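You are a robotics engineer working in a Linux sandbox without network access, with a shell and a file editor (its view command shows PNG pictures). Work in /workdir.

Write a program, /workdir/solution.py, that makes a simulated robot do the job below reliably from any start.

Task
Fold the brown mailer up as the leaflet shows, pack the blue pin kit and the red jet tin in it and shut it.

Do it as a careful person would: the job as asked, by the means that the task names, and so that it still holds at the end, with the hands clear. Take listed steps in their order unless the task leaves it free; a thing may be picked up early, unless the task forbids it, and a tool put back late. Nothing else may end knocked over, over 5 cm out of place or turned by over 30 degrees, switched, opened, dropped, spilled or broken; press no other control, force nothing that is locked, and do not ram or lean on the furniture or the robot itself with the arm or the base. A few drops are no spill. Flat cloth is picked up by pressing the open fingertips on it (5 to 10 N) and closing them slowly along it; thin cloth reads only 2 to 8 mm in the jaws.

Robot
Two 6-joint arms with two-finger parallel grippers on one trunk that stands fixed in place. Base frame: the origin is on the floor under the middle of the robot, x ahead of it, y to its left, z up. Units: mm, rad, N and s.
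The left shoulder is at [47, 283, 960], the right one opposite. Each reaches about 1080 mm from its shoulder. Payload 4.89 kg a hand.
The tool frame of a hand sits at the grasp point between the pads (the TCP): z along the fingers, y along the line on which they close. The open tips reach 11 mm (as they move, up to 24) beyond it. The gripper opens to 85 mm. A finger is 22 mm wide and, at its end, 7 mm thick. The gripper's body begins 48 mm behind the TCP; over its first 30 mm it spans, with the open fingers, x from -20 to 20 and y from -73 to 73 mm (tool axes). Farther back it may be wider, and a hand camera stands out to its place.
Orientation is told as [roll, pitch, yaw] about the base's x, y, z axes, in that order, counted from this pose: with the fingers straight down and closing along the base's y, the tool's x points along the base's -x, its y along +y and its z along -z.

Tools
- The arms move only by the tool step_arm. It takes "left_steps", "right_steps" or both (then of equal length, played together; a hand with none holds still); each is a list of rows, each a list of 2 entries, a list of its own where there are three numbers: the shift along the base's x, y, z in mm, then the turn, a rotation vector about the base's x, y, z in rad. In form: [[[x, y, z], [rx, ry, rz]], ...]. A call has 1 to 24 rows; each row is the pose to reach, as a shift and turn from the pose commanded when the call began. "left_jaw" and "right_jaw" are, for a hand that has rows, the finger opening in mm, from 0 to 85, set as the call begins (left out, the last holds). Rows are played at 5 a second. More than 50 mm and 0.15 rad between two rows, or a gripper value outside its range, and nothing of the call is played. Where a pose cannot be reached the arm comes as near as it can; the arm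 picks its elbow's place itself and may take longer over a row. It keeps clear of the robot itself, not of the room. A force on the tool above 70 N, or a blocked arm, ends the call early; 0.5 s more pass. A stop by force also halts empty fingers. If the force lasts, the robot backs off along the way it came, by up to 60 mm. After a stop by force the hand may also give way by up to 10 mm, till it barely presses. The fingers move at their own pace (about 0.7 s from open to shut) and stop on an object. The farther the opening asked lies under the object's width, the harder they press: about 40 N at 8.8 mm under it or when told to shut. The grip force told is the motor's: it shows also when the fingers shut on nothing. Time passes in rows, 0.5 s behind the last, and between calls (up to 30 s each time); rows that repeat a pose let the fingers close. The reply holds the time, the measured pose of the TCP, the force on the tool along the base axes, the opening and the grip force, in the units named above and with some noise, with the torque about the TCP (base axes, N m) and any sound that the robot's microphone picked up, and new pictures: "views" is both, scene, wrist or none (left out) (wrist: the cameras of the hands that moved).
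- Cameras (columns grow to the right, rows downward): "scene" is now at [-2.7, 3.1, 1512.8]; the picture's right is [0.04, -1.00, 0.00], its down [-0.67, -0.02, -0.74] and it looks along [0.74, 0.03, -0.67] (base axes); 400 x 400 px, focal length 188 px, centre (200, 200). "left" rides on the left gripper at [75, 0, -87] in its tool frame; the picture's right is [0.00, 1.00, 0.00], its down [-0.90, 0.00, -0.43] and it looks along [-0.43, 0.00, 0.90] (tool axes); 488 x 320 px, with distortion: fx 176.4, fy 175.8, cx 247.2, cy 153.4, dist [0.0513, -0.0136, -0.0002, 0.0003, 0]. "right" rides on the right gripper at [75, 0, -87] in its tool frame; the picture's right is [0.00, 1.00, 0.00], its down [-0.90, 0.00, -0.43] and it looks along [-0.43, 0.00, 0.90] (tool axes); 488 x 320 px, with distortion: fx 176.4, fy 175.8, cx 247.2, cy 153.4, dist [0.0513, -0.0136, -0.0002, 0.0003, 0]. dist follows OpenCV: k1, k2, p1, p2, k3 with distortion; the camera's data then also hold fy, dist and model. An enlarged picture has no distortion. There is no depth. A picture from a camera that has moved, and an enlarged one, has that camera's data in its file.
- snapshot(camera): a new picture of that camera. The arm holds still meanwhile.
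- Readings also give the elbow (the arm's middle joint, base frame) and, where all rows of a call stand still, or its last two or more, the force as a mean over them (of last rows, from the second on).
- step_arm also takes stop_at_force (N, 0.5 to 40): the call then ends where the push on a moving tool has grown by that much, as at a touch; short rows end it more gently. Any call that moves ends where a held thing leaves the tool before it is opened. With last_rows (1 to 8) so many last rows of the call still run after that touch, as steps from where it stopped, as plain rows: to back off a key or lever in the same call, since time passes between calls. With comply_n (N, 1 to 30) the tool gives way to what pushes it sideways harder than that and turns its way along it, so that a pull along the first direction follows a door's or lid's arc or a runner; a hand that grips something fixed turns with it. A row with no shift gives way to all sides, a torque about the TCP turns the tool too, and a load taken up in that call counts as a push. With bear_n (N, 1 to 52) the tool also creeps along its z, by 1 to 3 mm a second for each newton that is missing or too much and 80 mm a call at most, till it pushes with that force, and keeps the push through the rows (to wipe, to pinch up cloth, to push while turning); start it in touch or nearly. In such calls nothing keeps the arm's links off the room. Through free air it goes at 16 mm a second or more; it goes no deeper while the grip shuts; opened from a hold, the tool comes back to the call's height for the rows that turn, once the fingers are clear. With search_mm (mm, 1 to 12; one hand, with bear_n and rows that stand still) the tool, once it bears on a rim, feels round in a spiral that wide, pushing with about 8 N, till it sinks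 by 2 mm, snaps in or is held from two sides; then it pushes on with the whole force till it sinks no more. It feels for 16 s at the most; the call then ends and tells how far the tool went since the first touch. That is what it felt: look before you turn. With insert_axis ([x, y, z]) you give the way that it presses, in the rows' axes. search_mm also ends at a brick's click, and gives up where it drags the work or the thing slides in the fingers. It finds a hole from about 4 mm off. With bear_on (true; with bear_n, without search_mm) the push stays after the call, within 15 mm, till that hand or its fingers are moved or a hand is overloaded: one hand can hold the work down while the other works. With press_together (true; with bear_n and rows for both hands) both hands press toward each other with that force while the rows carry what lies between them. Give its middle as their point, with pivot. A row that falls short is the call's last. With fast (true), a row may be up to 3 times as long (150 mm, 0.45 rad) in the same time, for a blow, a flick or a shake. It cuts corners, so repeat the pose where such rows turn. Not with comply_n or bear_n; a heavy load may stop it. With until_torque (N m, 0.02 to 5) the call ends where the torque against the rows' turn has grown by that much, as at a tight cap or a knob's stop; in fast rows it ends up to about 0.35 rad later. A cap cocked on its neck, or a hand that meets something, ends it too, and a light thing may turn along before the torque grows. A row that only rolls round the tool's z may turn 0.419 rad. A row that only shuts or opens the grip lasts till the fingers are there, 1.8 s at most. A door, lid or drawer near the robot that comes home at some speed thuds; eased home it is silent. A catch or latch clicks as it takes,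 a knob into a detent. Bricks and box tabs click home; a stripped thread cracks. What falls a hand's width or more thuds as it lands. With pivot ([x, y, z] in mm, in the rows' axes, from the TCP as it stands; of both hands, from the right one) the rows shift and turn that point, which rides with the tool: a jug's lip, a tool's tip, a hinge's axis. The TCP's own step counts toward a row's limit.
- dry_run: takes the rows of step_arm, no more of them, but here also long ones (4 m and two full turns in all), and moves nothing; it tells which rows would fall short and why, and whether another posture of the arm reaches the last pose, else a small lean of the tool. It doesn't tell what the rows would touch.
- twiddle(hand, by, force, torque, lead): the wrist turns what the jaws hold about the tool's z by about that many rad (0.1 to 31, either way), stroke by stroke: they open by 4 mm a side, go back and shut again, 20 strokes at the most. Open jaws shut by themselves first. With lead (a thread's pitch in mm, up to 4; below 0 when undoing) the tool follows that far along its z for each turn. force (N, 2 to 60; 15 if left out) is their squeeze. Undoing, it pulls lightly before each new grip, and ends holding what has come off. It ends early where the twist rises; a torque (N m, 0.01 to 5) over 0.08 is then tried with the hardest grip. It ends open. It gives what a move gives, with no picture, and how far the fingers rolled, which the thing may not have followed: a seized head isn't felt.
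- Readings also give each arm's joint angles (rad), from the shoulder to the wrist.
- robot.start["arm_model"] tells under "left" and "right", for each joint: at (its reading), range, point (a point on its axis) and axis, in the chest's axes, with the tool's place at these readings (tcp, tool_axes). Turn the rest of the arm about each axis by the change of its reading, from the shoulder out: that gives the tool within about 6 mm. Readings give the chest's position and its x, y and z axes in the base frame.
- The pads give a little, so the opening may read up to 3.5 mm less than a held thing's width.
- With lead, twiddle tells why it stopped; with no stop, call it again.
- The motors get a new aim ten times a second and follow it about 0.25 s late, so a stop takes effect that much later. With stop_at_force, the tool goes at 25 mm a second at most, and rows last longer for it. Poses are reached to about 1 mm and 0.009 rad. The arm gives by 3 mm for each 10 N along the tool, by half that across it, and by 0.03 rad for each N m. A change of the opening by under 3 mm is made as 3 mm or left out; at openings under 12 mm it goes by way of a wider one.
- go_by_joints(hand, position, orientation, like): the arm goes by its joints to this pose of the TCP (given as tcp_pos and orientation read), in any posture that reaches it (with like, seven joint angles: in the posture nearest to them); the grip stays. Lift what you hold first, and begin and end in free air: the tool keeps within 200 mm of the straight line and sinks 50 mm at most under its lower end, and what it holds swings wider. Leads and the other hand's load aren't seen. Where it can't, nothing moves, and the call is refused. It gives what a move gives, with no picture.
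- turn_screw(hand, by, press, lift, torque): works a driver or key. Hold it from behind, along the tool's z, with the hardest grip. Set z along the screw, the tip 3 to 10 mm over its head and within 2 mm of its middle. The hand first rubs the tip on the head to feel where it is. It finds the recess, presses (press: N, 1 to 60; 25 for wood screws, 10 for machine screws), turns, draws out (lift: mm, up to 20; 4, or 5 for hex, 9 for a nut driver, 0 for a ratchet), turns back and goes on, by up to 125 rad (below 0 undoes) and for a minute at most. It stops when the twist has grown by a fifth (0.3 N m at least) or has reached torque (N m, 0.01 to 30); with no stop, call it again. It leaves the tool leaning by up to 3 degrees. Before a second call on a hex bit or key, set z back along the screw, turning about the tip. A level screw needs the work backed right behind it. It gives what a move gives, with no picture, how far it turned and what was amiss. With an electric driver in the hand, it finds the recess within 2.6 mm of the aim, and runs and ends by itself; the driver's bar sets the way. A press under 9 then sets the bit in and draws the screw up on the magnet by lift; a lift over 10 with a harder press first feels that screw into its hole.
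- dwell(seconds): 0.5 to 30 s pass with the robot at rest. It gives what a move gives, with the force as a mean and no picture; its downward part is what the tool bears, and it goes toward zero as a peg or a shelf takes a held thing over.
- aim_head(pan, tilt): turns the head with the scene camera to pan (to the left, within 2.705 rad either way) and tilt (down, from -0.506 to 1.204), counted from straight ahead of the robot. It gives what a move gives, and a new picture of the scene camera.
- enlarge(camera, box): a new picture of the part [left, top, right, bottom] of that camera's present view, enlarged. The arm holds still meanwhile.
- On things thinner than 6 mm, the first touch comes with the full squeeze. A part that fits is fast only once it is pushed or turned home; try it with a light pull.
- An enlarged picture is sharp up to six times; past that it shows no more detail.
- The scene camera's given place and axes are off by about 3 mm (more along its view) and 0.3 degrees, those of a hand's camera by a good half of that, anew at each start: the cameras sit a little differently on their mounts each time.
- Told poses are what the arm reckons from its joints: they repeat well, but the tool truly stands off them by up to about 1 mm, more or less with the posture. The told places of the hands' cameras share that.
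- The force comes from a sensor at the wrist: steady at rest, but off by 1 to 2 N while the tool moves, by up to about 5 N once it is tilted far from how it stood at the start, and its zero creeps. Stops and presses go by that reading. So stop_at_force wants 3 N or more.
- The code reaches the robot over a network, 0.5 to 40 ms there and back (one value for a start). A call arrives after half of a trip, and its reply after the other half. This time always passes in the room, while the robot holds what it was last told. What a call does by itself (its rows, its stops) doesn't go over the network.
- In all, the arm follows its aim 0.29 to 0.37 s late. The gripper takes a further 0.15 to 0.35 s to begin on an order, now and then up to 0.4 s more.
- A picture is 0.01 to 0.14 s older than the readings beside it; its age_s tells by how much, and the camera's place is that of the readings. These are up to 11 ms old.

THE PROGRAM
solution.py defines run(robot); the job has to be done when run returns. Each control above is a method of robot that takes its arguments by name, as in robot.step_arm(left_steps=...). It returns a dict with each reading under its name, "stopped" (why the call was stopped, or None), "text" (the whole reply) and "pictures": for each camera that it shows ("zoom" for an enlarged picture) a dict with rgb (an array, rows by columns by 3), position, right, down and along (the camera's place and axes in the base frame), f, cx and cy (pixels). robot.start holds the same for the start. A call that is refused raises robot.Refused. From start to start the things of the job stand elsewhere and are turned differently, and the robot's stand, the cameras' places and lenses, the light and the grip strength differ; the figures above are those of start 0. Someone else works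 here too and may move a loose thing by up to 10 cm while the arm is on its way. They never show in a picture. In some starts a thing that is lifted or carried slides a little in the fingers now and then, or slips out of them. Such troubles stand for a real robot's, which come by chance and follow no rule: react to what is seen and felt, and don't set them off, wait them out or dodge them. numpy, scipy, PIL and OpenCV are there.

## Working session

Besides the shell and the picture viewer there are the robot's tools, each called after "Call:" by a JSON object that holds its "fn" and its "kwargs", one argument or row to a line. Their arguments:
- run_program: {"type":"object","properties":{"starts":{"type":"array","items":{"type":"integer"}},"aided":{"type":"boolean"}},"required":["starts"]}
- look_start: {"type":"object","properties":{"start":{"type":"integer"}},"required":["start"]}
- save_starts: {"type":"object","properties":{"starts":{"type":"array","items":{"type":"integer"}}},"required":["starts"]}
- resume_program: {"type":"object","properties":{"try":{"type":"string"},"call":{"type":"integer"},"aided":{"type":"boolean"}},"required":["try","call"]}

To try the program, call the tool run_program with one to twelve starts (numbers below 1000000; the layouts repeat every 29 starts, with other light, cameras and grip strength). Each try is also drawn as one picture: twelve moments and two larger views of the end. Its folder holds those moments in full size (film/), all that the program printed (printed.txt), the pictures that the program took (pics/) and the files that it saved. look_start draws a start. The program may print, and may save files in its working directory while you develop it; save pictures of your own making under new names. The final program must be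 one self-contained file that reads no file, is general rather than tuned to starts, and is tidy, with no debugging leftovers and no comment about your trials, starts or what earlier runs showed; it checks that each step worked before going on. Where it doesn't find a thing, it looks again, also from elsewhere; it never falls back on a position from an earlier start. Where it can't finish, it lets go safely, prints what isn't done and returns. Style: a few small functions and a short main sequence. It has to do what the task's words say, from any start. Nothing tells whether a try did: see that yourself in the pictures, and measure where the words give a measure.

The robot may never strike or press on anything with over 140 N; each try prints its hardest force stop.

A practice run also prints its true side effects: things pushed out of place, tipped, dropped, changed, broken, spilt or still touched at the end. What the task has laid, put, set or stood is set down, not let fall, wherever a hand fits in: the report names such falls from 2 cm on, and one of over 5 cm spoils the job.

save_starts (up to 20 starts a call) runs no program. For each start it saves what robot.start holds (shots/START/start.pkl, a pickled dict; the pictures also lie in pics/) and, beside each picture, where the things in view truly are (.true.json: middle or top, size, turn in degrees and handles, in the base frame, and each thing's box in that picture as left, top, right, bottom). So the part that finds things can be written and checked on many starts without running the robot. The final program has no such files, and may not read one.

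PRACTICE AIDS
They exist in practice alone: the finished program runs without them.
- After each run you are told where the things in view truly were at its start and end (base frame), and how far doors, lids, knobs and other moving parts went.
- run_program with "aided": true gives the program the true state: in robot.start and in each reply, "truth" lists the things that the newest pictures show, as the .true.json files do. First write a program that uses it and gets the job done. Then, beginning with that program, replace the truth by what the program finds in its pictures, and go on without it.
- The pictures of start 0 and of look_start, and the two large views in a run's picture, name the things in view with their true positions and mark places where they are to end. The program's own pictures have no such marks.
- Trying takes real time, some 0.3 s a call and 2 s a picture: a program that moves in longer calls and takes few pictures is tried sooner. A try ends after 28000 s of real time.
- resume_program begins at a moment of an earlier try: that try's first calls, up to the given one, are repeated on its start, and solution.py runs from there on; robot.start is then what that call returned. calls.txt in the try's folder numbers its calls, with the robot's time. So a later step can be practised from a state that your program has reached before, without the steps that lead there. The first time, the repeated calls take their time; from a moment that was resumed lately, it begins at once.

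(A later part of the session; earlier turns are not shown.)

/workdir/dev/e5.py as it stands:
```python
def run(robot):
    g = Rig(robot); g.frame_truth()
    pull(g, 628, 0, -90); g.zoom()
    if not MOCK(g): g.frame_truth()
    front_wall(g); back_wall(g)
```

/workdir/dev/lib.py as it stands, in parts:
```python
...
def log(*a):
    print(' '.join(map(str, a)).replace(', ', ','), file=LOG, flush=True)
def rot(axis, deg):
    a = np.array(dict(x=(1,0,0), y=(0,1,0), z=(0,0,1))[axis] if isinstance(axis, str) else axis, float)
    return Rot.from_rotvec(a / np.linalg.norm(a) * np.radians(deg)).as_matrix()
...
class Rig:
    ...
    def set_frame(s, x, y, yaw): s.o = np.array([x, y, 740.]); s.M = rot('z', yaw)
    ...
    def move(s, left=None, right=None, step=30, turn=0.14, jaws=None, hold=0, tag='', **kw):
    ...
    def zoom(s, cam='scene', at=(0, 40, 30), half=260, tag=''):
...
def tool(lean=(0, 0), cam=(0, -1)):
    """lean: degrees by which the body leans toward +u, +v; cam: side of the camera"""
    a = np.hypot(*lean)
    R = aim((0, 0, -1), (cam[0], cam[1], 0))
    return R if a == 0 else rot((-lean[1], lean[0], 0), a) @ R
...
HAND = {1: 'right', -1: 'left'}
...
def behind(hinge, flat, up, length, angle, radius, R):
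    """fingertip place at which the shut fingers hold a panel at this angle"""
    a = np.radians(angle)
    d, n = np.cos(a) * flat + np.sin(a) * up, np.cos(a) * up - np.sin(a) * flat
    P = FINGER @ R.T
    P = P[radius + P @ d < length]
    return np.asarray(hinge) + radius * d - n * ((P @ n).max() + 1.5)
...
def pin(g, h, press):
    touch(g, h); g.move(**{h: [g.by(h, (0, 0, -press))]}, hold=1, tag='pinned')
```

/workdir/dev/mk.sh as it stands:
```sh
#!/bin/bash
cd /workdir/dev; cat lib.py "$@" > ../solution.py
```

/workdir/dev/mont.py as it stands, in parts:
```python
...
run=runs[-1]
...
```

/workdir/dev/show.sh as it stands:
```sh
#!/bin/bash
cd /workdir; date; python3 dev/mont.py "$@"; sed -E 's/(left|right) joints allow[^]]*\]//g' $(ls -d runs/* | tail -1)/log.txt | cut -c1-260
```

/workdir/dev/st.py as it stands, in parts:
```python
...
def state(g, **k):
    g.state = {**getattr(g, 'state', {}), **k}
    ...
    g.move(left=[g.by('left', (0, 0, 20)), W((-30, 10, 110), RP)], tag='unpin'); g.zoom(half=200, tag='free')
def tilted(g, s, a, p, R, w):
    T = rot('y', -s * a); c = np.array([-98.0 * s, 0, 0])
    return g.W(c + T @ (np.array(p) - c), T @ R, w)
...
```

```bash
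cd /workdir; cat dev/mock.py; cat dev/model.py; cat dev/top.py; cat dev/mont.py; ls runs
```

```text
"""kinematic stand-in for the robot: reports reach errors and clearances per call"""
import sys, os, pickle, json, numpy as np
from model import *
DOWN = np.diag([-1., 1, -1])
class Mock:
    class Refused(Exception): pass
    def __init__(s, start=2, verbose=True):
        s.mock = True; s.start = pickle.load(open(f'/workdir/shots/{start}/start.pkl', 'rb')); s.verbose = verbose
        s.start['truth'] = [t for c in ('scene', 'left', 'right') for t in json.load(open(f'/workdir/shots/{start}/pics/000_{c}.true.json'))['things']]
        s.p = {h: (np.array(s.start[h + '_tcp_pos']), DOWN.copy()) for h in ('left', 'right')}
        s.q = {h: ik(h, *s.p[h], home(h))[0] for h in s.p}; s.w = {h: 85 for h in s.p}; s.n = 0; s.rig = None; s.edge = 548
    def reply(s, stopped=None):
        r = dict(stopped=stopped, text='', t=0, pictures=s.start['pictures'])
        for h, (p, R) in s.p.items():
            r[h + '_tcp_pos'] = p.tolist(); r[h + '_orientation'] = Rot.from_matrix(R @ DOWN).as_euler('xyz').tolist()
            r[h + '_width'] = s.w[h]; r[h + '_wrist_force'] = [0, 0, 0]; r[h + '_wrist_torque'] = [0, 0, 0]; r[h + '_grip_force'] = 0; r[h + '_joint angles'] = np.insert(s.q[h], 2, 0).tolist()
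        return r
    def step_arm(s, **k):
        s.n += 1; p0 = dict(s.p); hs = [h for h in s.p if h + '_steps' in k]; n = len(k[hs[0] + '_steps']); stopped = None
        for h in hs: s.w[h] = k.get(h + '_jaw', s.w[h])
        worst = {}
        def rec(key, v, info=''):
            if key not in worst or v < worst[key][0]: worst[key] = (v, info)
        for i in range(n):
            for h in hs:
                d, rv = k[h + '_steps'][i]; s.p[h] = (p0[h][0] + d, Rot.from_rotvec(rv).as_matrix() @ p0[h][1])
                if 'stop_at_force' in k and d[2] < -0.9 * np.linalg.norm(d):
                    z = cloud(*s.p[h], s.w[h])['pad'][:, 2].min()
                    if z < 741: s.p[h] = (s.p[h][0] + (0, 0, 741 - z), s.p[h][1]); stopped = 'force'
            if (i % 2 == 1 and 'stop_at_force' not in k) or i == n - 1 or stopped:
                for h in hs:
                    q = s.q[h]; s.q[h], e = ik(h, *s.p[h], q); rec('reach', -e, f'{h} row{i} {np.round(s.q[h], 1)}')
                    rec('sing', 100 * abs(np.sin(s.q[h][4])), h); rec('elbow', 100 * s.q[h][2], h)
                C = {h: cloud(*s.p[h], s.w[h]) for h in s.p}; A = {h: caps(h, s.q[h]) for h in s.p}
                if np.linalg.norm(s.p['left'][0] - s.p['right'][0]) < 420:
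                    g = gap(C['left'], C['right']); rec('hands', g[0], f'{g[1:]} row{i}')
                    rec('arms', min(armgap(A['left'], C['right']), armgap(A['right'], C['left']), armarm(A['left'], A['right'])))
                for h in hs:
                    for part, P in C[h].items():
                        if part != 'pad': rec('table', np.maximum(P[:, 2] - 740, s.edge - P[:, 0]).min(), f'{h} {part}')
                    rec('table', min(max(p[2] - 740, s.edge - p[0]) - r for p, r in seg(A[h])), h + ' arm')
                    if s.rig and getattr(s.rig[0], 'state', None) is not None:
                        g = s.rig[0]; Pn = {k2: P @ g.M.T + g.o for k2, P in panels(g.state).items()}
                        for nm, P in Pn.items():
                            for part, Q in C[h].items():
                                if part != 'pad' and not (g.state.get(nm) is None and nm in g.state): rec('card', cKDTree(Q).query(P)[0].min() - 1.5, f'{h} {part} {nm} row{i}')
            if stopped: break
        lim = dict(reach=-1, sing=25, elbow=35, hands=15, arms=15, table=6, card=5)
        msg = [f'{k2}={v[0]:.0f} {v[1]}' for k2, v in worst.items() if v[0] < lim[k2]]
        if msg: print(s.n, s.rig and s.rig[1], '|', '; '.join(msg))
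        return s.reply(stopped)
    def go_by_joints(s, hand, position, orientation, like=None):
        s.p[hand] = (np.array(position), Rot.from_euler('xyz', orientation).as_matrix() @ DOWN)
        s.q[hand], e = ik(hand, *s.p[hand], s.q[hand] if like is None else np.array(like)[IDX]); return s.reply()
    def __getattr__(s, n): return lambda **k: s.reply()
def panels(st):
    out = {}
    def add(name, T, o, d, ax, half, L, key=None):
        a = st.get(key or name, 0)
        if a is None or T is None: return None
        o, d, ax = (np.array(x, float) for x in (o, d, ax)); Rh = Rot.from_rotvec(np.cross(d, (0, 0, 1)) * np.radians(a)).as_matrix()
        T2 = (T[0] @ Rh, T[0] @ (o - Rh @ o) + T[1])
        r, t = np.meshgrid(np.linspace(0, L, max(2, int(L / 4))), np.linspace(-1, 1, 30)); r, t = r.ravel(), t.ravel()
        lo, hi = (np.interp(r, half[0], half[k]) for k in (1, 2))
        out[name] = (o + r[:, None] * d + (lo + (hi - lo) * (t + 1) / 2)[:, None] * ax) @ T2[0].T + T2[1]
        return T2
    I = (np.eye(3), np.array([0, 0, 1.5])); c = lambda w: ([0], [-w], [w])
    F = add('fw', I, (0, -56.5, 0), (0, -1, 0), (1, 0, 0), c(95), 62); B = add('bw', I, (0, 56.5, 0), (0, 1, 0), (1, 0, 0), c(95), 63)
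    Ld = add('l', B, (0, 119.5, 0), (0, 1, 0), (1, 0, 0), c(87), 109.5); add('tf', Ld, (0, 229, 0), (0, 1, 0), (1, 0, 0), ([0, 40, 56], [-82, -82, -66], [82, 82, 66]), 56.5)
    for s, n in ((1, 'r'), (-1, 'l')):
        ear = ([0, 27, 51], [2.5] * 3, [60, 58.5, 44])
        add(n + 'fe', F, (95 * s, -56.5, 0), (s, 0, 0), (0, -1, 0), ear, 51); add(n + 'be', B, (95 * s, 56.5, 0), (s, 0, 0), (0, 1, 0), ear, 51)
        add(n + 'lw', Ld, (87 * s, 119.5, 0), (s, 0, 0), (0, 1, 0), ([0, 20, 40, 54], [2, 9, 27, 48], [102, 96, 88, 83]), 54)
        O = add(n + 'ow', I, (98.2 * s, 0, 0), (s, 0, 0), (0, 1, 0), c(58), 63.2); T = add(n + 'wt', O, (161.4 * s, 0, 0), (s, 0, 0), (0, 1, 0), c(53), 6.6)
        add(n + 'iw', T, (168 * s, 0, 0), (s, 0, 0), (0, 1, 0), c(52), 60)
    return out
if __name__ == '__main__':
    os.chdir('/tmp'); ns = {}; exec(open('/workdir/solution.py').read(), ns); ns['run'](Mock(int(sys.argv[1]) if len(sys.argv) > 1 else 2))
"""offline arm / hand model for reach and clearance checks"""
import pickle, numpy as np
from scipy.spatial.transform import Rotation as Rot
from scipy.spatial import cKDTree
from scipy.optimize import least_squares
AM = pickle.load(open('/workdir/shots/0/start.pkl', 'rb'))['arm_model']
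IDX = [0, 1, 3, 4, 5, 6]
def fk(h, q):
    m = AM[h]; R = np.eye(3); t = np.zeros(3); pts = []
    for i, a in zip(IDX, q):
        p = np.array(m['point'][i]); Ri = Rot.from_rotvec(np.array(m['axis'][i]) * (a - m['at'][i])).as_matrix()
        pts.append(R @ p + t + (0, 0, 960))
        t = R @ (p - Ri @ p) + t; R = R @ Ri
    return R @ np.array(m['tcp']) + t + (0, 0, 960), R @ np.array(m['tool_axes']).T, pts
def home(h): return np.array(AM[h]['at'])[IDX]
def ik(h, p, R, q0):
    lo, hi = np.array(AM[h]['range'])[IDX].T
    def f(q):
        P, Q, _ = fk(h, q)
        return np.r_[P - p, 300 * Rot.from_matrix(Q @ R.T).as_rotvec(), 0.01 * (q - q0)]
    r = least_squares(f, np.clip(q0, lo + 1e-4, hi - 1e-4), bounds=(lo, hi), xtol=1e-5, ftol=1e-5, max_nfev=40)
    return r.x, np.linalg.norm(r.fun[:6])
def box(x, y, z, s=3):
    g = [np.linspace(a, b, max(2, int(abs(b - a) / s) + 1)) for a, b in (x, y, z)]
    P = np.stack(np.meshgrid(*g, indexing='ij'), -1); m = np.ones(P.shape[:3], bool); m[1:-1, 1:-1, 1:-1] = False
    return P[m]
def link(a, b, r, hx):
    a, b = np.array(a, float), np.array(b, float); L = np.linalg.norm(b - a); d = (b - a) / L; n = np.array([-d[1], d[0]])
    P = box((-hx, hx), (-r * .8, L + r * .8), (-r, r)); yz = a + P[:, 1:2] * d + P[:, 2:3] * n
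    return np.c_[P[:, 0], yz]
def cyl(r, z0, z1):
    a, z = np.meshgrid(np.linspace(0, 2 * np.pi, 40), np.arange(z0, z1, 6.)); return np.c_[r * np.cos(a.ravel()), r * np.sin(a.ravel()), z.ravel()]
_c = {}
def hand(w):
    """dict of point clouds in the tool frame"""
    w = round(w)
    if w in _c: return _c[w]
    Z = 138.4; s = np.arcsin((w / 2 - 5.6) / 57.5); t = np.radians(40) - s
    J = np.array([13.2 + 57.5 * np.sin(s), 60.9 + 57.5 * np.cos(s) - Z]); C = J + (18, -6.5); tip = J[1] + 44.5
    D = np.array([30.6, 54.9 - Z]); K = D + (31.5 * np.cos(t) + 4.1 * np.sin(t), 31.5 * np.sin(t) - 4.1 * np.cos(t))
    pad = box((-11, 11), (w / 2, w / 2 + 7.3), (tip - 37.5, tip), 1.8)
    back = box((-7.5, 7.5), (w / 2 + 7, w / 2 + 14), (tip - 37, tip - 17))
    links = np.vstack([link((w / 2 + 10, tip - 33), C, 5, 7.5), link(J, C, 6, 13), link(C, K, 6, 11), link(K, D, 6, 10), link((13.2, 60.9 - Z), J, 6, 19.5)])
    two = lambda P: np.vstack([P, P * (1, -1, 1)])
    body = np.vstack([box((-30, 30), (-42, 42), (-100, -68), 5), cyl(38, -160, -90), cyl(42, -285, -160), box((-58, -36), (-18, 18), (-165, -125), 5)])
    cam = np.vstack([box((65, 100), (-14, 14), (-118, -82), 4), box((36, 85), (-5, 5), (-140, -110), 5)])
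    _c[w] = dict(pad=two(pad), link=two(np.vstack([back, links])), body=body, cam=cam)
    return _c[w]
def cloud(p, R, w): return {k: P @ R.T + p for k, P in hand(w).items()}
def caps(h, q):
    _, R, P = fk(h, q); ax = Rot.from_rotvec(np.array(AM[h]['axis'][0]) * (q[0] - AM[h]['at'][0])).apply(AM[h]['axis'][1]) * (1 if h == 'left' else -1)
    e = P[2] - ax * 131
    u = (P[5] - P[4]); w3 = P[5] - R[:, 2] * 100; d5 = (w3 - P[4]) / np.linalg.norm(w3 - P[4])
    return [(P[1], e, 55), (e, P[2], 58), (P[2], P[3], 42), (P[3] + ax * 20, P[4], 42), (P[4] - d5 * 25, w3, 42)]
def seg(c, n=12): return [(a + (b - a) * t, r) for a, b, r in c for t in np.linspace(0, 1, n)]
def gap(A, B):
    return min((cKDTree(P).query(Q)[0].min(), k, l) for k, P in A.items() for l, Q in B.items())
def armgap(ca, B):
    S = seg(ca); T = cKDTree(np.vstack(list(B.values())))
    return min(T.query(p)[0] - r for p, r in S)
def armarm(ca, cb):
    A, B = seg(ca), seg(cb); return min(np.linalg.norm(p - q) - r - s for p, r in A for q, s in B)
import pickle, numpy as np, cv2, json, sys
def project(p,P):
    d=P-np.asarray(p['position'])
    z=d@np.asarray(p['along']); x=d@np.asarray(p['right'])/z; y=d@np.asarray(p['down'])/z
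    if 'dist' in p:
        k1,k2,p1,p2,k3=p['dist']; r2=x*x+y*y
        g=1+k1*r2+k2*r2*r2+k3*r2**3
        x,y=x*g+2*p1*x*y+p2*(r2+2*x*x), y*g+p1*(r2+2*y*y)+2*p2*x*y
    return p['f']*x+p['cx'], p.get('fy',p['f'])*y+p['cy']
def top(p,x0=400,x1=1400,y0=-750,y1=750,res=3,z=741):
    X,Y=np.meshgrid(np.arange(x1,x0,-res),np.arange(y1,y0,-res),indexing='ij')
    u,v=project(p,np.stack([X,Y,np.full(X.shape,z)],-1).astype(float))
    return cv2.remap(p['rgb'],(u-.5).astype('f4'),(v-.5).astype('f4'),cv2.INTER_CUBIC)
if __name__=='__main__':
    ims=[]
    for s in range(20):
        st=pickle.load(open(f'shots/{s}/start.pkl','rb'))
        im=top(st['pictures']['scene'],res=4).copy()
        cv2.putText(im,str(s),(5,20),0,.7,(255,255,0),2)
        ims.append(im)
    M=np.vstack([np.hstack(ims[i*4:i*4+4]) for i in range(5)])
    cv2.imwrite('pics/a.png',M[...,::-1])
import sys, glob, cv2, numpy as np, os
runs=sorted(glob.glob('/workdir/runs/*'))
a=sys.argv[1:]
run=runs[-1]
if a and not a[0].isdigit() and a[0][0]=='r': run=glob.glob('/workdir/runs/'+a[0][1:]+'*')[0]; a=a[1:]
fs=[f for f in sorted(glob.glob(run+'/pics/*.png')) if (int(os.path.basename(f).split('_')[0]) in map(int,a) if a else not os.path.basename(f).startswith('000'))]
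n=len(fs); cols=min(n,4 if n>6 else 3); H=400 if n>6 else 480
ims=[]
for f in fs:
    im=cv2.imread(f); k=H/max(im.shape[:2]) 
    im=cv2.resize(im,None,fx=k,fy=k,interpolation=cv2.INTER_CUBIC)
    im=(255*(im/255.)**0.75).astype('u1')
    t=np.zeros((H if any(cv2.imread(q).shape[0]==400 for q in fs) else int(H*.66),H,3),'u1'); t[:im.shape[0],:im.shape[1]]=im[:H,:H]
    cv2.putText(t,os.path.basename(f)[:-4],(4,16),0,.5,(0,255,255),1); ims.append(t)
while len(ims)%cols: ims.append(ims[0]*0)
cv2.imwrite('/workdir/pics/a.png',np.vstack([np.hstack(ims[i:i+cols]) for i in range(0,len(ims),cols)]))
print(run,n)
002_start1
003_start0
005_start2
006_start2
007_start2
008_start2
009_start2
010_start2
011_start2
012_start12
```

Call:
{"fn": "run_program", "kwargs": {
  "starts": [2],
  "aided": true
}}

```text
start 2: the program ran to its end; ended at 79 s after 35 calls; force stops 0; side effects: spares box is still touched; picture: runs/013_start2/film.png
truly, at the start (base frame, mm): brown mailer middle [708.0, 0.0, 741.0], turned -85.0 degrees; blue pin kit middle [789.0, 340.0, 749.0], turned -41.0 degrees; brown mailer inside top [712.0, 0.0, 743.0], turned -85.0 degrees; red jet tin middle [772.0, -315.0, 749.0], turned 118.0 degrees; brown mailer left inner wall middle [692.0, 199.0, 741.0], turned to 0.0 degrees (shut 90.0, open 0.0); brown mailer left wall top middle [695.0, 164.0, 741.0], turned to 0.0 degrees (shut 90.0, open 0.0); brown mailer left outer wall middle [698.0, 130.0, 741.0], turned to -0.0 degrees (shut 90.0, open 0.0); brown mailer left front ear middle [612.0, 113.0, 741.0], turned to -0.0 degrees (shut 90.0, open 0.0); brown mailer left back ear middle [785.0, 127.0, 741.0], turned to 0.0 degrees (shut 90.0, open 0.0); brown mailer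 left lid wing middle [874.0, 124.0, 741.0], turned to 0.0 degrees (shut 90.0, open 0.0); brown mailer right front ear middle [632.0, -127.0, 741.0], turned to -0.0 degrees (shut 90.0, open 0.0); brown mailer right inner wall middle [725.0, -198.0, 741.0], turned to 0.0 degrees (shut 90.0, open 0.0); brown mailer right wall top middle [722.0, -164.0, 741.0], turned to 0.0 degrees (shut 90.0, open 0.0); brown mailer right outer wall middle [719.0, -129.0, 741.0], turned to -0.0 degrees (shut 90.0, open 0.0); brown mailer front wall middle [621.0, -7.0, 741.0], turned to 0.0 degrees (shut 90.0, open 0.0); brown mailer back wall middle [796.0, 7.0, 741.0], turned to -0.0 degrees (shut 90.0, open 0.0)
truly, at the end (base frame, mm): brown mailer middle [630.0, 5.0, 741.0], turned -86.0 degrees; blue pin kit middle [789.0, 340.0, 749.0], turned -41.0 degrees; brown mailer inside top [634.0, 5.0, 743.0], turned -86.0 degrees; red jet tin middle [772.0, -315.0, 749.0], turned 118.0 degrees; brown mailer front wall middle [570.0, 0.0, 773.0], turned to 84.3 degrees (shut 90.0, open 0.0); brown mailer back wall middle [718.0, 11.0, 741.0], turned to -0.0 degrees (shut 90.0, open 0.0); brown mailer left outer wall middle [620.0, 134.0, 742.0], turned to 0.3 degrees (shut 90.0, open 0.0); brown mailer left front ear middle [561.0, 119.0, 771.0], turned to -0.9 degrees (shut 90.0, open 0.0); brown mailer right lid wing middle [812.0, -92.0, 742.0], turned to 0.1 degrees (shut 90.0, open 0.0); brown mailer left back ear middle [707.0, 131.0, 742.0], turned to 1.3 degrees (shut 90.0, open 0.0); brown mailer left wall top middle [617.0, 169.0, 742.0], turned to 1.1 degrees (shut 90.0, open 0.0); brown mailer right front ear middle [579.0, -120.0, 771.0], turned to -0.8 degrees (shut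 90.0, open 0.0); brown mailer right outer wall middle [640.0, -125.0, 742.0], turned to 0.2 degrees (shut 90.0, open 0.0); brown mailer right back ear middle [725.0, -108.0, 742.0], turned to 0.0 degrees (shut 90.0, open 0.0); brown mailer lid middle [804.0, 18.0, 742.0], turned to 0.2 degrees (shut 90.0, open 0.0); brown mailer left inner wall middle [614.0, 203.0, 743.0], turned to 0.2 degrees (shut 90.0, open 0.0)
truly, parts that move: brown mailer left inner wall turns from 90 (shut) to 0 (open) degrees: 0 at the start, 0 to 0.2 on the way, 0.2 at the end; brown mailer left wall top turns from 90 (shut) to 0 (open) degrees: 0 at the start, 0 to 2.4 on the way, 1.1 at the end; brown mailer left outer wall turns from 90 (shut) to 0 (open) degrees: -0 at the start, -0 to 2.7 on the way, 0.3 at the end; brown mailer left front ear turns from 90 (shut) to 0 (open) degrees: -0 at the start, -13.6 to -0 on the way, -0.9 at the end; brown mailer left back ear turns from 90 (shut) to 0 (open) degrees: 0 at the start, 0 to 1.8 on the way, 1.3 at the end; brown mailer left lid wing turns from 90 (shut) to 0 (open) degrees: 0 at the start, 0 to 0 on the way, 0 at the end; brown mailer right front ear turns from 90 (shut) to 0 (open) degrees: -0 at the start, -13.6 to -0 on the way, -0.8 at the end; brown mailer right inner wall turns from 90 (shut) to 0 (open) degrees: 0 at the start, 0 to 0 on the way, 0 at the end
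```

```bash
cd /workdir; dev/show.sh
```

```text
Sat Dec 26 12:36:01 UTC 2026
/workdir/runs/013_start2 8
1  t4 l[-195.5,74.9,9.8] w0 F[-0.2,-0.9,0.4] r[194.8,75.3,10.2] w0 F[-0.5,-0.2,1.0]  
2 touch t6 lF[-0.5,-0.7,0.2] r[194.7,75.3,0.4] w0 F[0.1,1.0,1.2]  stopped in row 7 (right hand): 
3 touch t8 l[-195.5,75.1,-0.4] w0 F[-0.6,-0.0,0.7] rF[0.3,0.5,0.7]  stopped in row 8 (left hand): 
4 pull t12 l[-195.4,62.9,-0.2] w0 F[-0.2,0.7,-0.5] r[194.3,63.6,0.6] w0 F[0.2,0.9,0.3]  
5  t13 l[-195.6,69.2,129.7] w0 F[-0.2,-0.6,0.2] r[194.2,70.1,130.3] w0 F[0.4,0.5,0.5]  
6 PIC   ([-0.0,-1.0,2.0],-90.0,0)
7 ready t17 l[-5.4,21.4,15.1] w0 F[-0.5,-0.5,1.8] r[29.7,-110.4,-29.7] w0 F[-1.2,-1.2,-1.0]  
8 touch t19 l[-5.2,21.6,6.3] w0 F[0.0,0.2,2.9] rF[-1.2,-1.3,-0.7]  stopped in row 8 (left hand): 
9 pinned t20 l[-5.4,21.7,4.6] w0 F[-1.2,-7.7,25.2] rF[-1.3,-1.2,-0.9] 
10 scoop t23 lF[0.5,-4.3,25.8] r[29.2,-104.5,21.8] w0 F[-1.2,-4.0,-3.9] 
11 PIC  fw=33 ([0.0,2.0,3.0],-89.0,1)
12 over t26 lF[1.3,-0.1,23.1] r[29.3,-24.1,35.2] w0 F[2.3,-9.8,4.9] 
13 PIC  fw=141 lfe=-12 rfe=-12 ([0.0,3.0,1.0],-89.0,0)
15 release t45 lF[1.1,-0.0,23.2] r[58.9,-98.6,109.8] w0 F[-0.4,-0.5,-0.4] 
16 unpin t47 l[-30.8,9.2,109.7] w0 F[-0.7,-0.7,0.3] rF[-0.5,-1.1,-0.3] 
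17 PIC free fw=84 ([0.0,2.0,2.0],-89.0,0)
18 over wall t50 l[-35.7,-56.3,106.2] w40 F[0.2,-0.9,1.2] r[119.2,240.7,108.6] w0 F[1.9,-0.9,0.8]  
19 down t51 l[-36.4,-56.7,36.0] w40 F[0.0,0.3,1.9] rF[1.9,-1.4,0.6] 
20 grip t53 l[-35.9,-56.7,34.4] w3 F[-0.6,-0.1,1.7] rF[1.9,-1.3,0.6] 
21 tip t55 l[-39.2,-56.4,42.6] w3 F[1.4,0.1,5.1] rF[1.8,-1.3,1.1] 
22 under lid t58 lF[-2.1,-0.5,4.2] r[72.2,244.7,7.8] w0 F[4.3,-0.0,0.8] 
23 PIC  fw=90 low=3 lwt=2 ([-3.0,2.0,13.0],-88.0,5)
24 level t59 l[-36.1,-56.4,34.6] w3 F[-1.8,-1.8,1.8] rF[3.9,-0.2,0.7] 
25  t61 l[-35.2,-56.6,35.1] w30 F[-0.4,-0.6,0.9] rF[1.4,-0.9,0.8] 
26 off t62 l[-35.3,-56.7,95.3] w30 F[-0.2,-0.9,0.3] rF[1.7,-0.9,0.9] 
27 to pin t66 l[-10.4,-0.2,15.9] w0 F[-0.2,-0.5,1.8] rF[1.8,-0.7,1.0] 
28 touch t68 l[-10.7,-0.7,6.0] w0 F[-0.3,0.0,3.3] rF[1.4,-0.8,1.1]  stopped in row 8 (left hand): 
29 pinned t69 l[-10.7,-0.5,4.6] w0 F[-1.2,-3.6,17.1] rF[1.7,-0.6,1.2] 
30 lid up t73 lF[-1.0,-2.9,16.4] r[69.2,160.9,155.7] w0 F[1.2,-0.6,0.8] 
31 PIC  fw=84 ([-5.0,3.0,1.0],-86.0,0)
32 lid up t75 lF[-1.2,-2.8,16.5] r[69.5,36.9,185.9] w0 F[2.0,-0.6,0.9] 
33 PIC  fw=84 ([-5.0,3.0,1.0],-86.0,0)
34 lid back t79 lF[-0.7,-3.2,16.9] r[69.7,197.0,124.2] w0 F[2.0,-0.7,0.9] 
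35 PIC free fw=84 ([-5.0,3.0,1.0],-86.0,0)
```

View /workdir/pics/a.png

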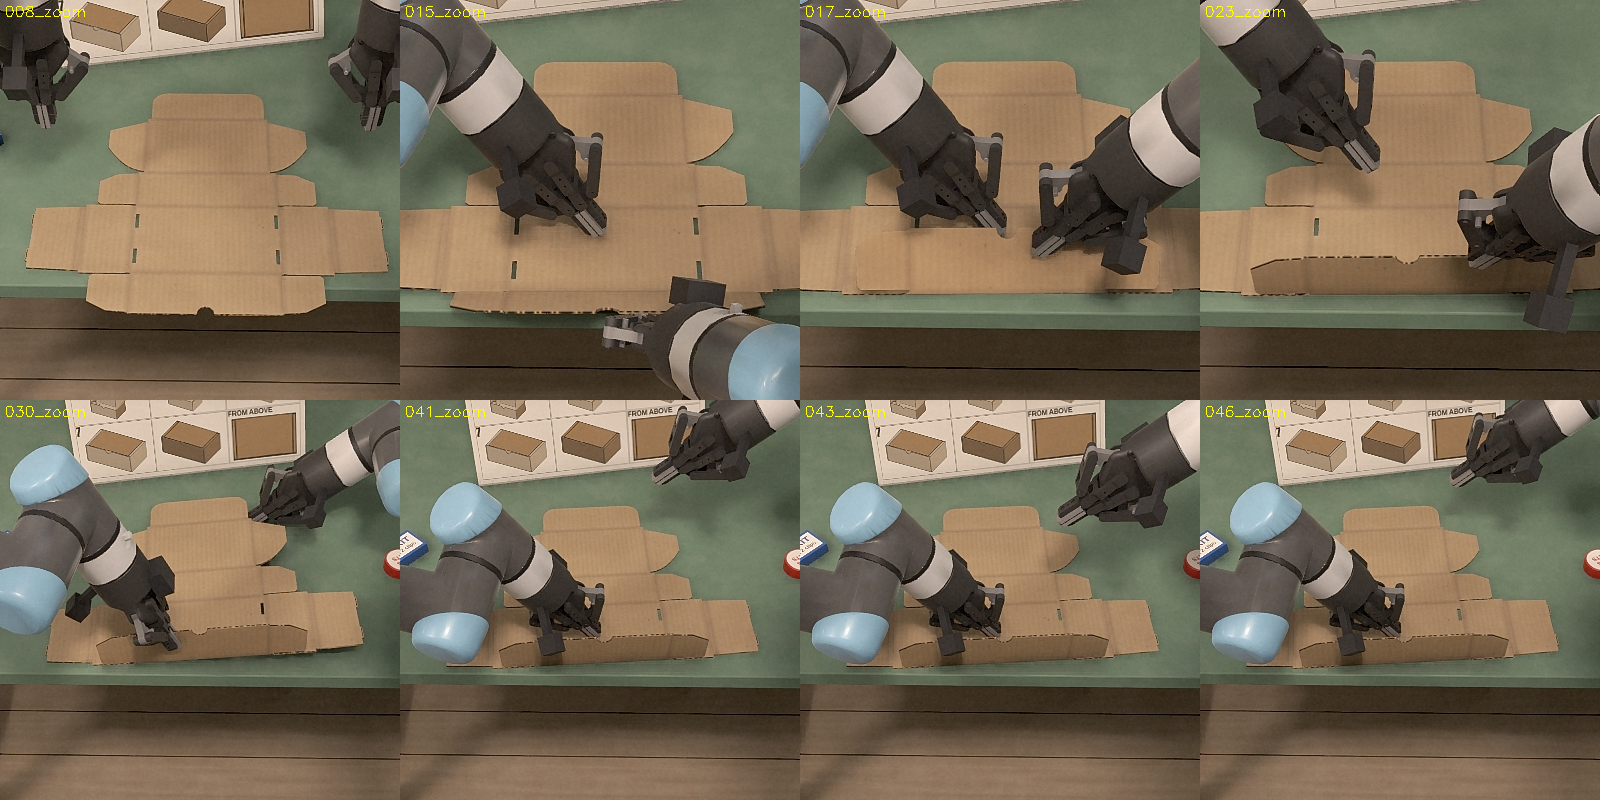

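```bash
cd /workdir/dev; python3 - <<'E'
s=open('st.py').read()
i=s.index('def tilted')
s=s[:i]+'''def held(g, s, pitch=0, lift=0, up=0):
    """pose of the hand of side s on the front wall, the far end pitched up"""
    R = rot('y', 20 * s) @ tool(cam=(s, 0)); c = np.array([0, -56.5, 1.5]); T = rot('x', pitch)
    return g.W(c + T @ np.array([35.0 * s, 0, 30 + up]) + (0, 0, lift), T @ R)
def take_front(g, s, park):
    h = HAND[s]
    g.move(**{h: [held(g, s, 5, up=75)], HAND[-s]: park}, jaws={h: 40}, step=35, tag='over wall')
    g.move(**{h: [held(g, s, 5)]}, step=20, tag='down')
    g.move(**{h: [held(g, s, 5)]}, jaws={h: 0}, hold=3, tag='grip')
def leave_front(g, s):
    h = HAND[s]
    g.move(**{h: [held(g, s, 5)]}, jaws={h: 24}, hold=2)
    g.move(**{h: [held(g, s, 5, up=70)]}, tag='off')
def back_wall(g):
    W = g.W; RS = tool((50, 0)); RB = tool((45, 25)); H = np.array([75, 56.5, 1.5])
    def lift(a):
        an = np.radians(a); d, n = np.array([0, np.cos(an), np.sin(an)]), np.array([0, -np.sin(an), np.cos(an)])
        return W(H + (-7, 0, 0) + 186 * d - n * 12, RS)
    def push(a, r): return W(behind(H, V, Z, 63 if r < 63 else 230, a, r, RB), RB)
    take_front(g, -1, [W((125, 245, 110), RS), W((125, 245, 20), RS)])
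    g.move(left=[held(g, -1, 20, 1)], step=4, turn=0.04, hold=1, tag='tip'); g.zoom(half=300)
    g.move(right=[W((105, 245, 8), RS), W((68, 243, 8), RS)], step=15, tag='under lid')
    g.move(left=[held(g, -1, 5)], step=4, turn=0.04, tag='level')
    leave_front(g, -1)
    RP = tool((-15, -14))
    g.move(left=[W((40, -25, 95), RP), W((45, -20, 16), RP)], jaws={'left': 0}, tag='to pin')
    pin(g, 'left', 10); state(g, bw=None)
    g.move(right=[lift(a) for a in range(8, 61, 4)], tag='lid up'); g.zoom(half=300)
    g.move(right=[lift(a) for a in range(64, 97, 4)], tag='lid up'); g.zoom(half=300)
    g.move(right=[push(96, 170), push(96, 50)], step=15, tag='slide'); g.zoom(half=300)
    for a0 in (100, 120, 135):
        g.move(right=[push(a, 47) for a in range(a0, a0 + 16, 5)], hold=1, tag='over'); g.zoom(half=250)
    g.robot.dwell(seconds=15); g.n += 1
    g.move(right=[push(a, 47) for a in range(140, 79, -10)] + [W((110, 85, 40), RB), W((190, 100, 90), RB)], tag='release'); g.zoom(half=300, tag='free')
'''
open('st.py','w').write(s)
E
./mk.sh st.py e5.py; python3 mock.py 2
```

```text
8 pinned | table=0 left link
15 grip | card=-0 left link fw row1
16 tip | card=-1 left link fw row5
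18 level | card=-1 left link fw row1
22 touch | card=4 left link fw row5
23 pinned | card=1 left link fw row1
```

```bash
cd /workdir/dev; sed -i 's/RP = tool((-15, -14))/RP = tool((-15, -13))/; s/W((45, -20, 16), RP)/W((45, -19, 16), RP)/' st.py; ./mk.sh st.py e5.py; cat ../runs/013_start2/calls.txt | cut -c1-90 | sed -n 18,28p
```

```text
18 49.8 s step_arm
19 51.3 s step_arm
20 53.4 s step_arm
21 55.0 s step_arm
22 57.9 s step_arm
23 57.9 s enlarge
24 59.4 s step_arm
25 61.2 s step_arm
26 62.3 s step_arm
27 66.0 s step_arm
28 68.1 s step_arm
```

Call:
{"fn": "run_program", "kwargs": {
  "starts": [2],
  "aided": true
}}

```text
start 2: the program ran to its end; ended at 102 s after 44 calls; force stops 0; side effects: spares box is still touched; picture: runs/014_start2/film.png
truly, at the start (base frame, mm): brown mailer middle [708.0, 0.0, 741.0], turned -85.0 degrees; blue pin kit middle [789.0, 340.0, 749.0], turned -41.0 degrees; brown mailer inside top [712.0, 0.0, 743.0], turned -85.0 degrees; red jet tin middle [772.0, -315.0, 749.0], turned 118.0 degrees; brown mailer left inner wall middle [692.0, 199.0, 741.0], turned to 0.0 degrees (shut 90.0, open 0.0); brown mailer left wall top middle [695.0, 164.0, 741.0], turned to 0.0 degrees (shut 90.0, open 0.0); brown mailer left outer wall middle [698.0, 130.0, 741.0], turned to -0.0 degrees (shut 90.0, open 0.0); brown mailer left front ear middle [612.0, 113.0, 741.0], turned to -0.0 degrees (shut 90.0, open 0.0); brown mailer left back ear middle [785.0, 127.0, 741.0], turned to 0.0 degrees (shut 90.0, open 0.0); brown mailer left lid wing middle [874.0, 124.0, 741.0], turned to 0.0 degrees (shut 90.0, open 0.0); brown mailer right front ear middle [632.0, -127.0, 741.0], turned to -0.0 degrees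 (shut 90.0, open 0.0); brown mailer right inner wall middle [725.0, -198.0, 741.0], turned to 0.0 degrees (shut 90.0, open 0.0); brown mailer right wall top middle [722.0, -164.0, 741.0], turned to 0.0 degrees (shut 90.0, open 0.0); brown mailer right outer wall middle [719.0, -129.0, 741.0], turned to -0.0 degrees (shut 90.0, open 0.0); brown mailer front wall middle [621.0, -7.0, 741.0], turned to 0.0 degrees (shut 90.0, open 0.0); brown mailer back wall middle [796.0, 7.0, 741.0], turned to -0.0 degrees (shut 90.0, open 0.0)
truly, at the end (base frame, mm): brown mailer middle [628.0, -1.0, 741.0], turned -90.0 degrees; blue pin kit middle [789.0, 340.0, 749.0], turned -41.0 degrees; brown mailer inside top [632.0, -1.0, 743.0], turned -90.0 degrees; red jet tin middle [772.0, -315.0, 749.0], turned 118.0 degrees; brown mailer front wall middle [569.0, -1.0, 773.0], turned to 84.4 degrees (shut 90.0, open 0.0); brown mailer right front ear middle [569.0, -121.0, 771.0], turned to -0.8 degrees (shut 90.0, open 0.0); brown mailer right outer wall middle [629.0, -131.0, 742.0], turned to 0.1 degrees (shut 90.0, open 0.0); brown mailer back wall middle [716.0, -1.0, 742.0], turned to -0.0 degrees (shut 90.0, open 0.0); brown mailer right wall top middle [629.0, -166.0, 742.0], turned to -0.0 degrees (shut 90.0, open 0.0); brown mailer right back ear middle [715.0, -121.0, 742.0], turned to 0.2 degrees (shut 90.0, open 0.0); brown mailer right inner wall middle [629.0, -200.0, 742.0], turned to 0.0 degrees (shut 90.0, open 0.0); brown mailer right lid wing middle [803.0, -111.0, 742.0], turned to 0.2 degrees (shut 90.0, open 0.0); brown mailer left front ear middle [568.0, 119.0, 771.0], turned to -0.8 degrees (shut 90.0, open 0.0); brown mailer left outer wall middle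 [628.0, 129.0, 742.0], turned to 0.0 degrees (shut 90.0, open 0.0); brown mailer left back ear middle [714.0, 119.0, 742.0], turned to 0.0 degrees (shut 90.0, open 0.0); brown mailer lid middle [803.0, 0.0, 742.0], turned to -0.0 degrees (shut 90.0, open 0.0)
truly, parts that move: brown mailer left inner wall turns from 90 (shut) to 0 (open) degrees: 0 at the start, 0 to 0 on the way, 0 at the end; brown mailer left wall top turns from 90 (shut) to 0 (open) degrees: 0 at the start, 0 to 0 on the way, -0 at the end; brown mailer left outer wall turns from 90 (shut) to 0 (open) degrees: -0 at the start, -0 to 0.4 on the way, 0 at the end; brown mailer left front ear turns from 90 (shut) to 0 (open) degrees: -0 at the start, -14.2 to -0 on the way, -0.8 at the end; brown mailer left back ear turns from 90 (shut) to 0 (open) degrees: 0 at the start, 0 to 0.1 on the way, 0 at the end; brown mailer left lid wing turns from 90 (shut) to 0 (open) degrees: 0 at the start, 0 to 0 on the way, 0 at the end; brown mailer right front ear turns from 90 (shut) to 0 (open) degrees: -0 at the start, -14.2 to -0 on the way, -0.8 at the end; brown mailer right inner wall turns from 90 (shut) to 0 (open) degrees: 0 at the start, 0 to 0 on the way, 0 at the end
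```

```bash
cd /workdir; dev/show.sh 30 39 41 43 45 47 49 53 | sed -n '19,60p'; ls runs/014_start2/pics | grep png | tr '\n' ' '; python3 - <<'E'
import glob,os,subprocess
fs=[os.path.basename(f).split('_')[0] for f in sorted(glob.glob('/workdir/runs/014*/pics/*zoom.png'))][4:]
subprocess.run(['python3','dev/mont.py']+fs)
E
```

```text
18 over wall t50 l[-36.0,-66.4,107.6] w40 F[0.0,0.1,1.5] r[125.5,244.7,19.8] w0 F[1.4,-0.8,0.4]  
19 down t51 l[-35.9,-59.6,33.3] w40 F[-0.2,-0.3,1.8] rF[2.0,-0.7,0.9] 
20 grip t53 l[-35.4,-59.4,31.5] w3 F[-0.4,-0.1,1.3] rF[1.9,-0.8,0.9] 
21 tip t55 l[-35.3,-67.5,30.5] w3 F[0.6,-0.5,1.7] rF[1.8,-0.7,0.9] 
22 PIC  fw=70 ([2.0,-1.0,2.0],-90.0,0)
23 under lid t57 lF[0.3,-0.5,1.5] r[68.7,243.2,7.6] w0 F[1.9,-0.8,1.5] 
24 level t59 l[-35.5,-59.7,31.5] w3 F[0.6,-1.1,1.5] rF[1.9,-0.6,1.3] 
25  t61 l[-35.6,-59.7,31.8] w24 F[0.5,-0.9,1.0] rF[1.9,-0.8,1.3] 
26 off t62 l[-35.7,-65.9,100.5] w24 F[-0.1,-0.5,0.2] rF[1.9,-0.5,1.0] 
27 to pin t66 l[44.1,-19.2,15.7] w0 F[-0.0,-0.2,1.4] rF[1.7,-0.6,1.5] 
28 touch t68 l[44.9,-19.1,5.3] w0 F[-0.6,-0.4,2.4] rF[1.8,-0.8,1.6]  stopped in row 9 (left hand): 
29 pinned t69 l[44.9,-19.4,4.5] w0 F[-3.2,-4.5,20.2] rF[1.9,-0.5,0.9] 
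30 lid up t73 lF[-3.1,-4.4,20.2] r[68.9,159.6,156.3] w0 F[1.5,-0.5,0.6] 
31 PIC  fw=84 ([2.0,-0.0,1.0],-90.0,0)
32 lid up t75 lF[-2.3,-4.0,19.8] r[68.4,48.7,187.7] w0 F[2.2,-0.9,1.2] 
33 PIC  fw=84 ([2.0,-0.0,1.0],-90.0,0)
34 slide t78 lF[-2.7,-4.5,20.4] r[75.4,64.2,52.3] w0 F[3.1,-0.2,1.7] 
35 PIC  fw=84 ([2.0,-0.0,1.0],-90.0,0)
36 over t80 lF[-2.4,-4.0,20.0] r[75.8,47.9,49.1] w0 F[3.4,-0.1,1.2] 
37 PIC  fw=84 ([2.0,-0.0,1.0],-90.0,0)
38 over t82 lF[-2.5,-3.9,19.9] r[75.7,29.6,42.0] w0 F[3.8,0.4,1.5] 
39 PIC  fw=84 ([2.0,-0.0,1.0],-90.0,0)
40 over t83 lF[-2.4,-4.0,20.2] r[76.0,19.0,31.4] w0 F[3.2,0.2,1.6] 
41 PIC  fw=84 ([2.0,-0.0,1.0],-90.0,0)
43 release t102 lF[-3.0,-3.3,20.5] r[191.0,99.8,89.7] w0 F[2.7,-0.7,1.5] 
44 PIC free fw=84 ([2.0,-0.0,1.0],-90.0,0)
000_left.png 000_right.png 000_scene.png 008_zoom.png 015_zoom.png 017_zoom.png 022_zoom.png 029_zoom.png 040_zoom.png 043_zoom.png 045_zoom.png 047_zoom.png 050_zoom.png 052_zoom.png 056_zoom.png /workdir/runs/014_start2 8
```

View /workdir/pics/a.png

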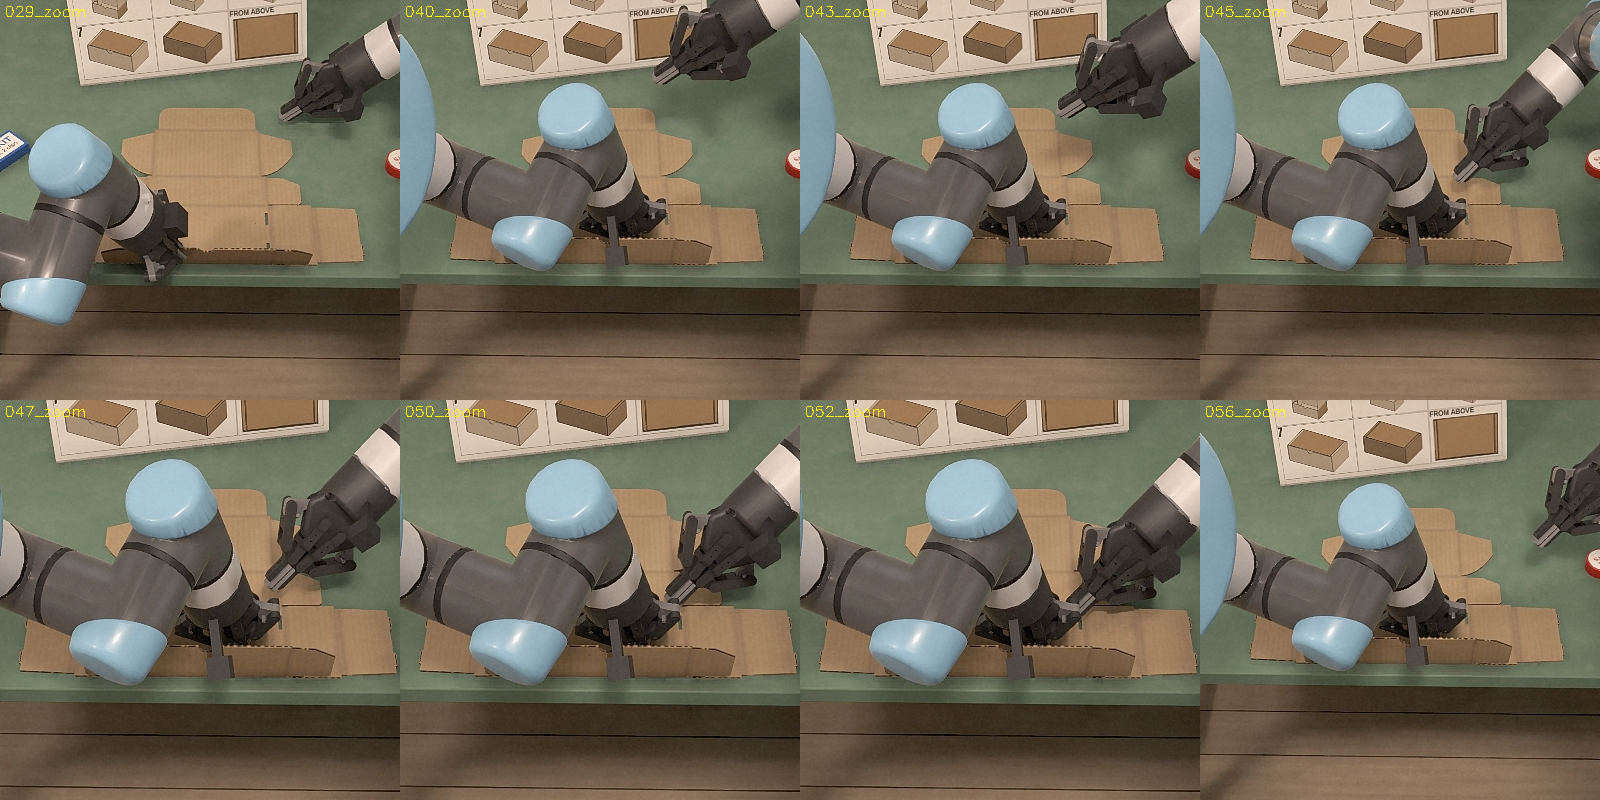

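```bash
cd /workdir/dev; python3 - <<'E'
s=open('st.py').read()
s=s.replace('''def held(g, s, pitch=0, lift=0, up=0):
    """pose of the hand of side s on the front wall, the far end pitched up"""
    R = rot('y', 20 * s) @ tool(cam=(s, 0)); c = np.array([0, -56.5, 1.5]); T = rot('x', pitch)
    return g.W(c + T @ np.array([35.0 * s, 0, 30 + up]) + (0, 0, lift), T @ R)''','''def held(g, s, pitch=0, roll=0, up=0):
    """pose of the hand of side s on the front wall, the other side rolled up"""
    R = rot('y', 20 * s) @ tool(cam=(s, 0)); c = np.array([98.0 * s, -56.5, 1.5]); T = rot('y', roll * s) @ rot('x', pitch)
    return g.W(c + T @ np.array([-63.0 * s, 0, 30 + up]), T @ R)''')
s=s.replace("held(g, -1, 20, 1)","held(g, -1, 12, 15)")
s=s.replace("    take_front(g, -1, [W((125, 245, 110), RS), W((125, 245, 20), RS)])\n","    if not getattr(g, 'skip', 0): take_front(g, -1, [W((125, 245, 110), RS), W((125, 245, 20), RS)])\n")
open('st.py','w').write(s)
E
cat > e6.py <<'E'
def run(robot):
    g = Rig(robot); g.set_frame(628, 1, -90); g.skip = 1
    back_wall(g)
E
cat > show.sh <<'E'
#!/bin/bash
# show.sh [first log line] [first picture index]
cd /workdir; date; R=$(ls -d runs/* | tail -1)
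python3 - "$R" "${2:-0}" <<'P'
import glob,os,subprocess,sys
fs=[os.path.basename(f).split('_')[0] for f in sorted(glob.glob(sys.argv[1]+'/pics/*.png')) if not os.path.basename(f).startswith('000')]
k=sys.argv[2]
fs=[fs[int(i)] for i in k.split(',')] if ',' in k else fs[int(k):]
subprocess.run(['python3','dev/mont.py']+fs)
P
tail -n +${1:-1} $R/log.txt | cut -c1-260
E
./mk.sh st.py e6.py
```

```text
(no output)
```

Call:
{"fn": "resume_program", "kwargs": {
  "try": "runs/014_start2",
  "call": 20,
  "aided": true
}}

```text
start 2: the program ran to its end; ended at 103 s after 25 calls; force stops 0; side effects: spares box is still touched; picture: runs/015_start2/film.png
truly, at the start (base frame, mm): brown mailer middle [708.0, 0.0, 741.0], turned -85.0 degrees; blue pin kit middle [789.0, 340.0, 749.0], turned -41.0 degrees; brown mailer inside top [712.0, 0.0, 743.0], turned -85.0 degrees; red jet tin middle [772.0, -315.0, 749.0], turned 118.0 degrees; brown mailer left inner wall middle [692.0, 199.0, 741.0], turned to 0.0 degrees (shut 90.0, open 0.0); brown mailer left wall top middle [695.0, 164.0, 741.0], turned to 0.0 degrees (shut 90.0, open 0.0); brown mailer left outer wall middle [698.0, 130.0, 741.0], turned to -0.0 degrees (shut 90.0, open 0.0); brown mailer left front ear middle [612.0, 113.0, 741.0], turned to -0.0 degrees (shut 90.0, open 0.0); brown mailer left back ear middle [785.0, 127.0, 741.0], turned to 0.0 degrees (shut 90.0, open 0.0); brown mailer left lid wing middle [874.0, 124.0, 741.0], turned to 0.0 degrees (shut 90.0, open 0.0); brown mailer right front ear middle [632.0, -127.0, 741.0], turned to -0.0 degrees (shut 90.0, open 0.0); brown mailer right inner wall middle [725.0, -198.0, 741.0], turned to 0.0 degrees (shut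 90.0, open 0.0); brown mailer right wall top middle [722.0, -164.0, 741.0], turned to 0.0 degrees (shut 90.0, open 0.0); brown mailer right outer wall middle [719.0, -129.0, 741.0], turned to -0.0 degrees (shut 90.0, open 0.0); brown mailer front wall middle [621.0, -7.0, 741.0], turned to 0.0 degrees (shut 90.0, open 0.0); brown mailer back wall middle [796.0, 7.0, 741.0], turned to -0.0 degrees (shut 90.0, open 0.0)
truly, at the end (base frame, mm): brown mailer middle [630.0, 6.0, 741.0], turned -85.0 degrees; blue pin kit middle [789.0, 340.0, 749.0], turned -41.0 degrees; brown mailer inside top [634.0, 7.0, 743.0], turned -85.0 degrees; red jet tin middle [772.0, -315.0, 749.0], turned 118.0 degrees; brown mailer front wall middle [570.0, 1.0, 773.0], turned to 84.2 degrees (shut 90.0, open 0.0); brown mailer right front ear middle [580.0, -118.0, 771.0], turned to -0.8 degrees (shut 90.0, open 0.0); brown mailer right outer wall middle [641.0, -123.0, 742.0], turned to 0.2 degrees (shut 90.0, open 0.0); brown mailer back wall middle [718.0, 14.0, 742.0], turned to -0.0 degrees (shut 90.0, open 0.0); brown mailer right wall top middle [643.0, -158.0, 742.0], turned to 0.0 degrees (shut 90.0, open 0.0); brown mailer right inner wall middle [646.0, -192.0, 742.0], turned to 0.0 degrees (shut 90.0, open 0.0); brown mailer right back ear middle [726.0, -106.0, 742.0], turned to 0.0 degrees (shut 90.0, open 0.0); brown mailer left front ear middle [560.0, 121.0, 771.0], turned to -0.6 degrees (shut 90.0, open 0.0); brown mailer right lid wing middle [813.0, -89.0, 742.0], turned to 0.0 degrees (shut 90.0, open 0.0); brown mailer left outer wall middle [619.0, 136.0, 742.0], turned to 0.2 degrees (shut 90.0, open 0.0); brown mailer left back ear middle [706.0, 133.0,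 742.0], turned to 1.2 degrees (shut 90.0, open 0.0); brown mailer lid middle [804.0, 21.0, 742.0], turned to 0.2 degrees (shut 90.0, open 0.0)
truly, parts that move: brown mailer left inner wall turns from 90 (shut) to 0 (open) degrees: 0 at the start, 0 to 0.9 on the way, 0.8 at the end; brown mailer left wall top turns from 90 (shut) to 0 (open) degrees: 0 at the start, 0 to 6 on the way, 1 at the end; brown mailer left outer wall turns from 90 (shut) to 0 (open) degrees: -0 at the start, -0 to 2.5 on the way, 0.2 at the end; brown mailer left front ear turns from 90 (shut) to 0 (open) degrees: -0 at the start, -14.2 to -0 on the way, -0.6 at the end; brown mailer left back ear turns from 90 (shut) to 0 (open) degrees: 0 at the start, 0 to 1.4 on the way, 1.2 at the end; brown mailer left lid wing turns from 90 (shut) to 0 (open) degrees: 0 at the start, 0 to 0 on the way, 0 at the end; brown mailer right front ear turns from 90 (shut) to 0 (open) degrees: -0 at the start, -14.2 to -0 on the way, -0.8 at the end; brown mailer right inner wall turns from 90 (shut) to 0 (open) degrees: 0 at the start, 0 to 0 on the way, 0 at the end
```

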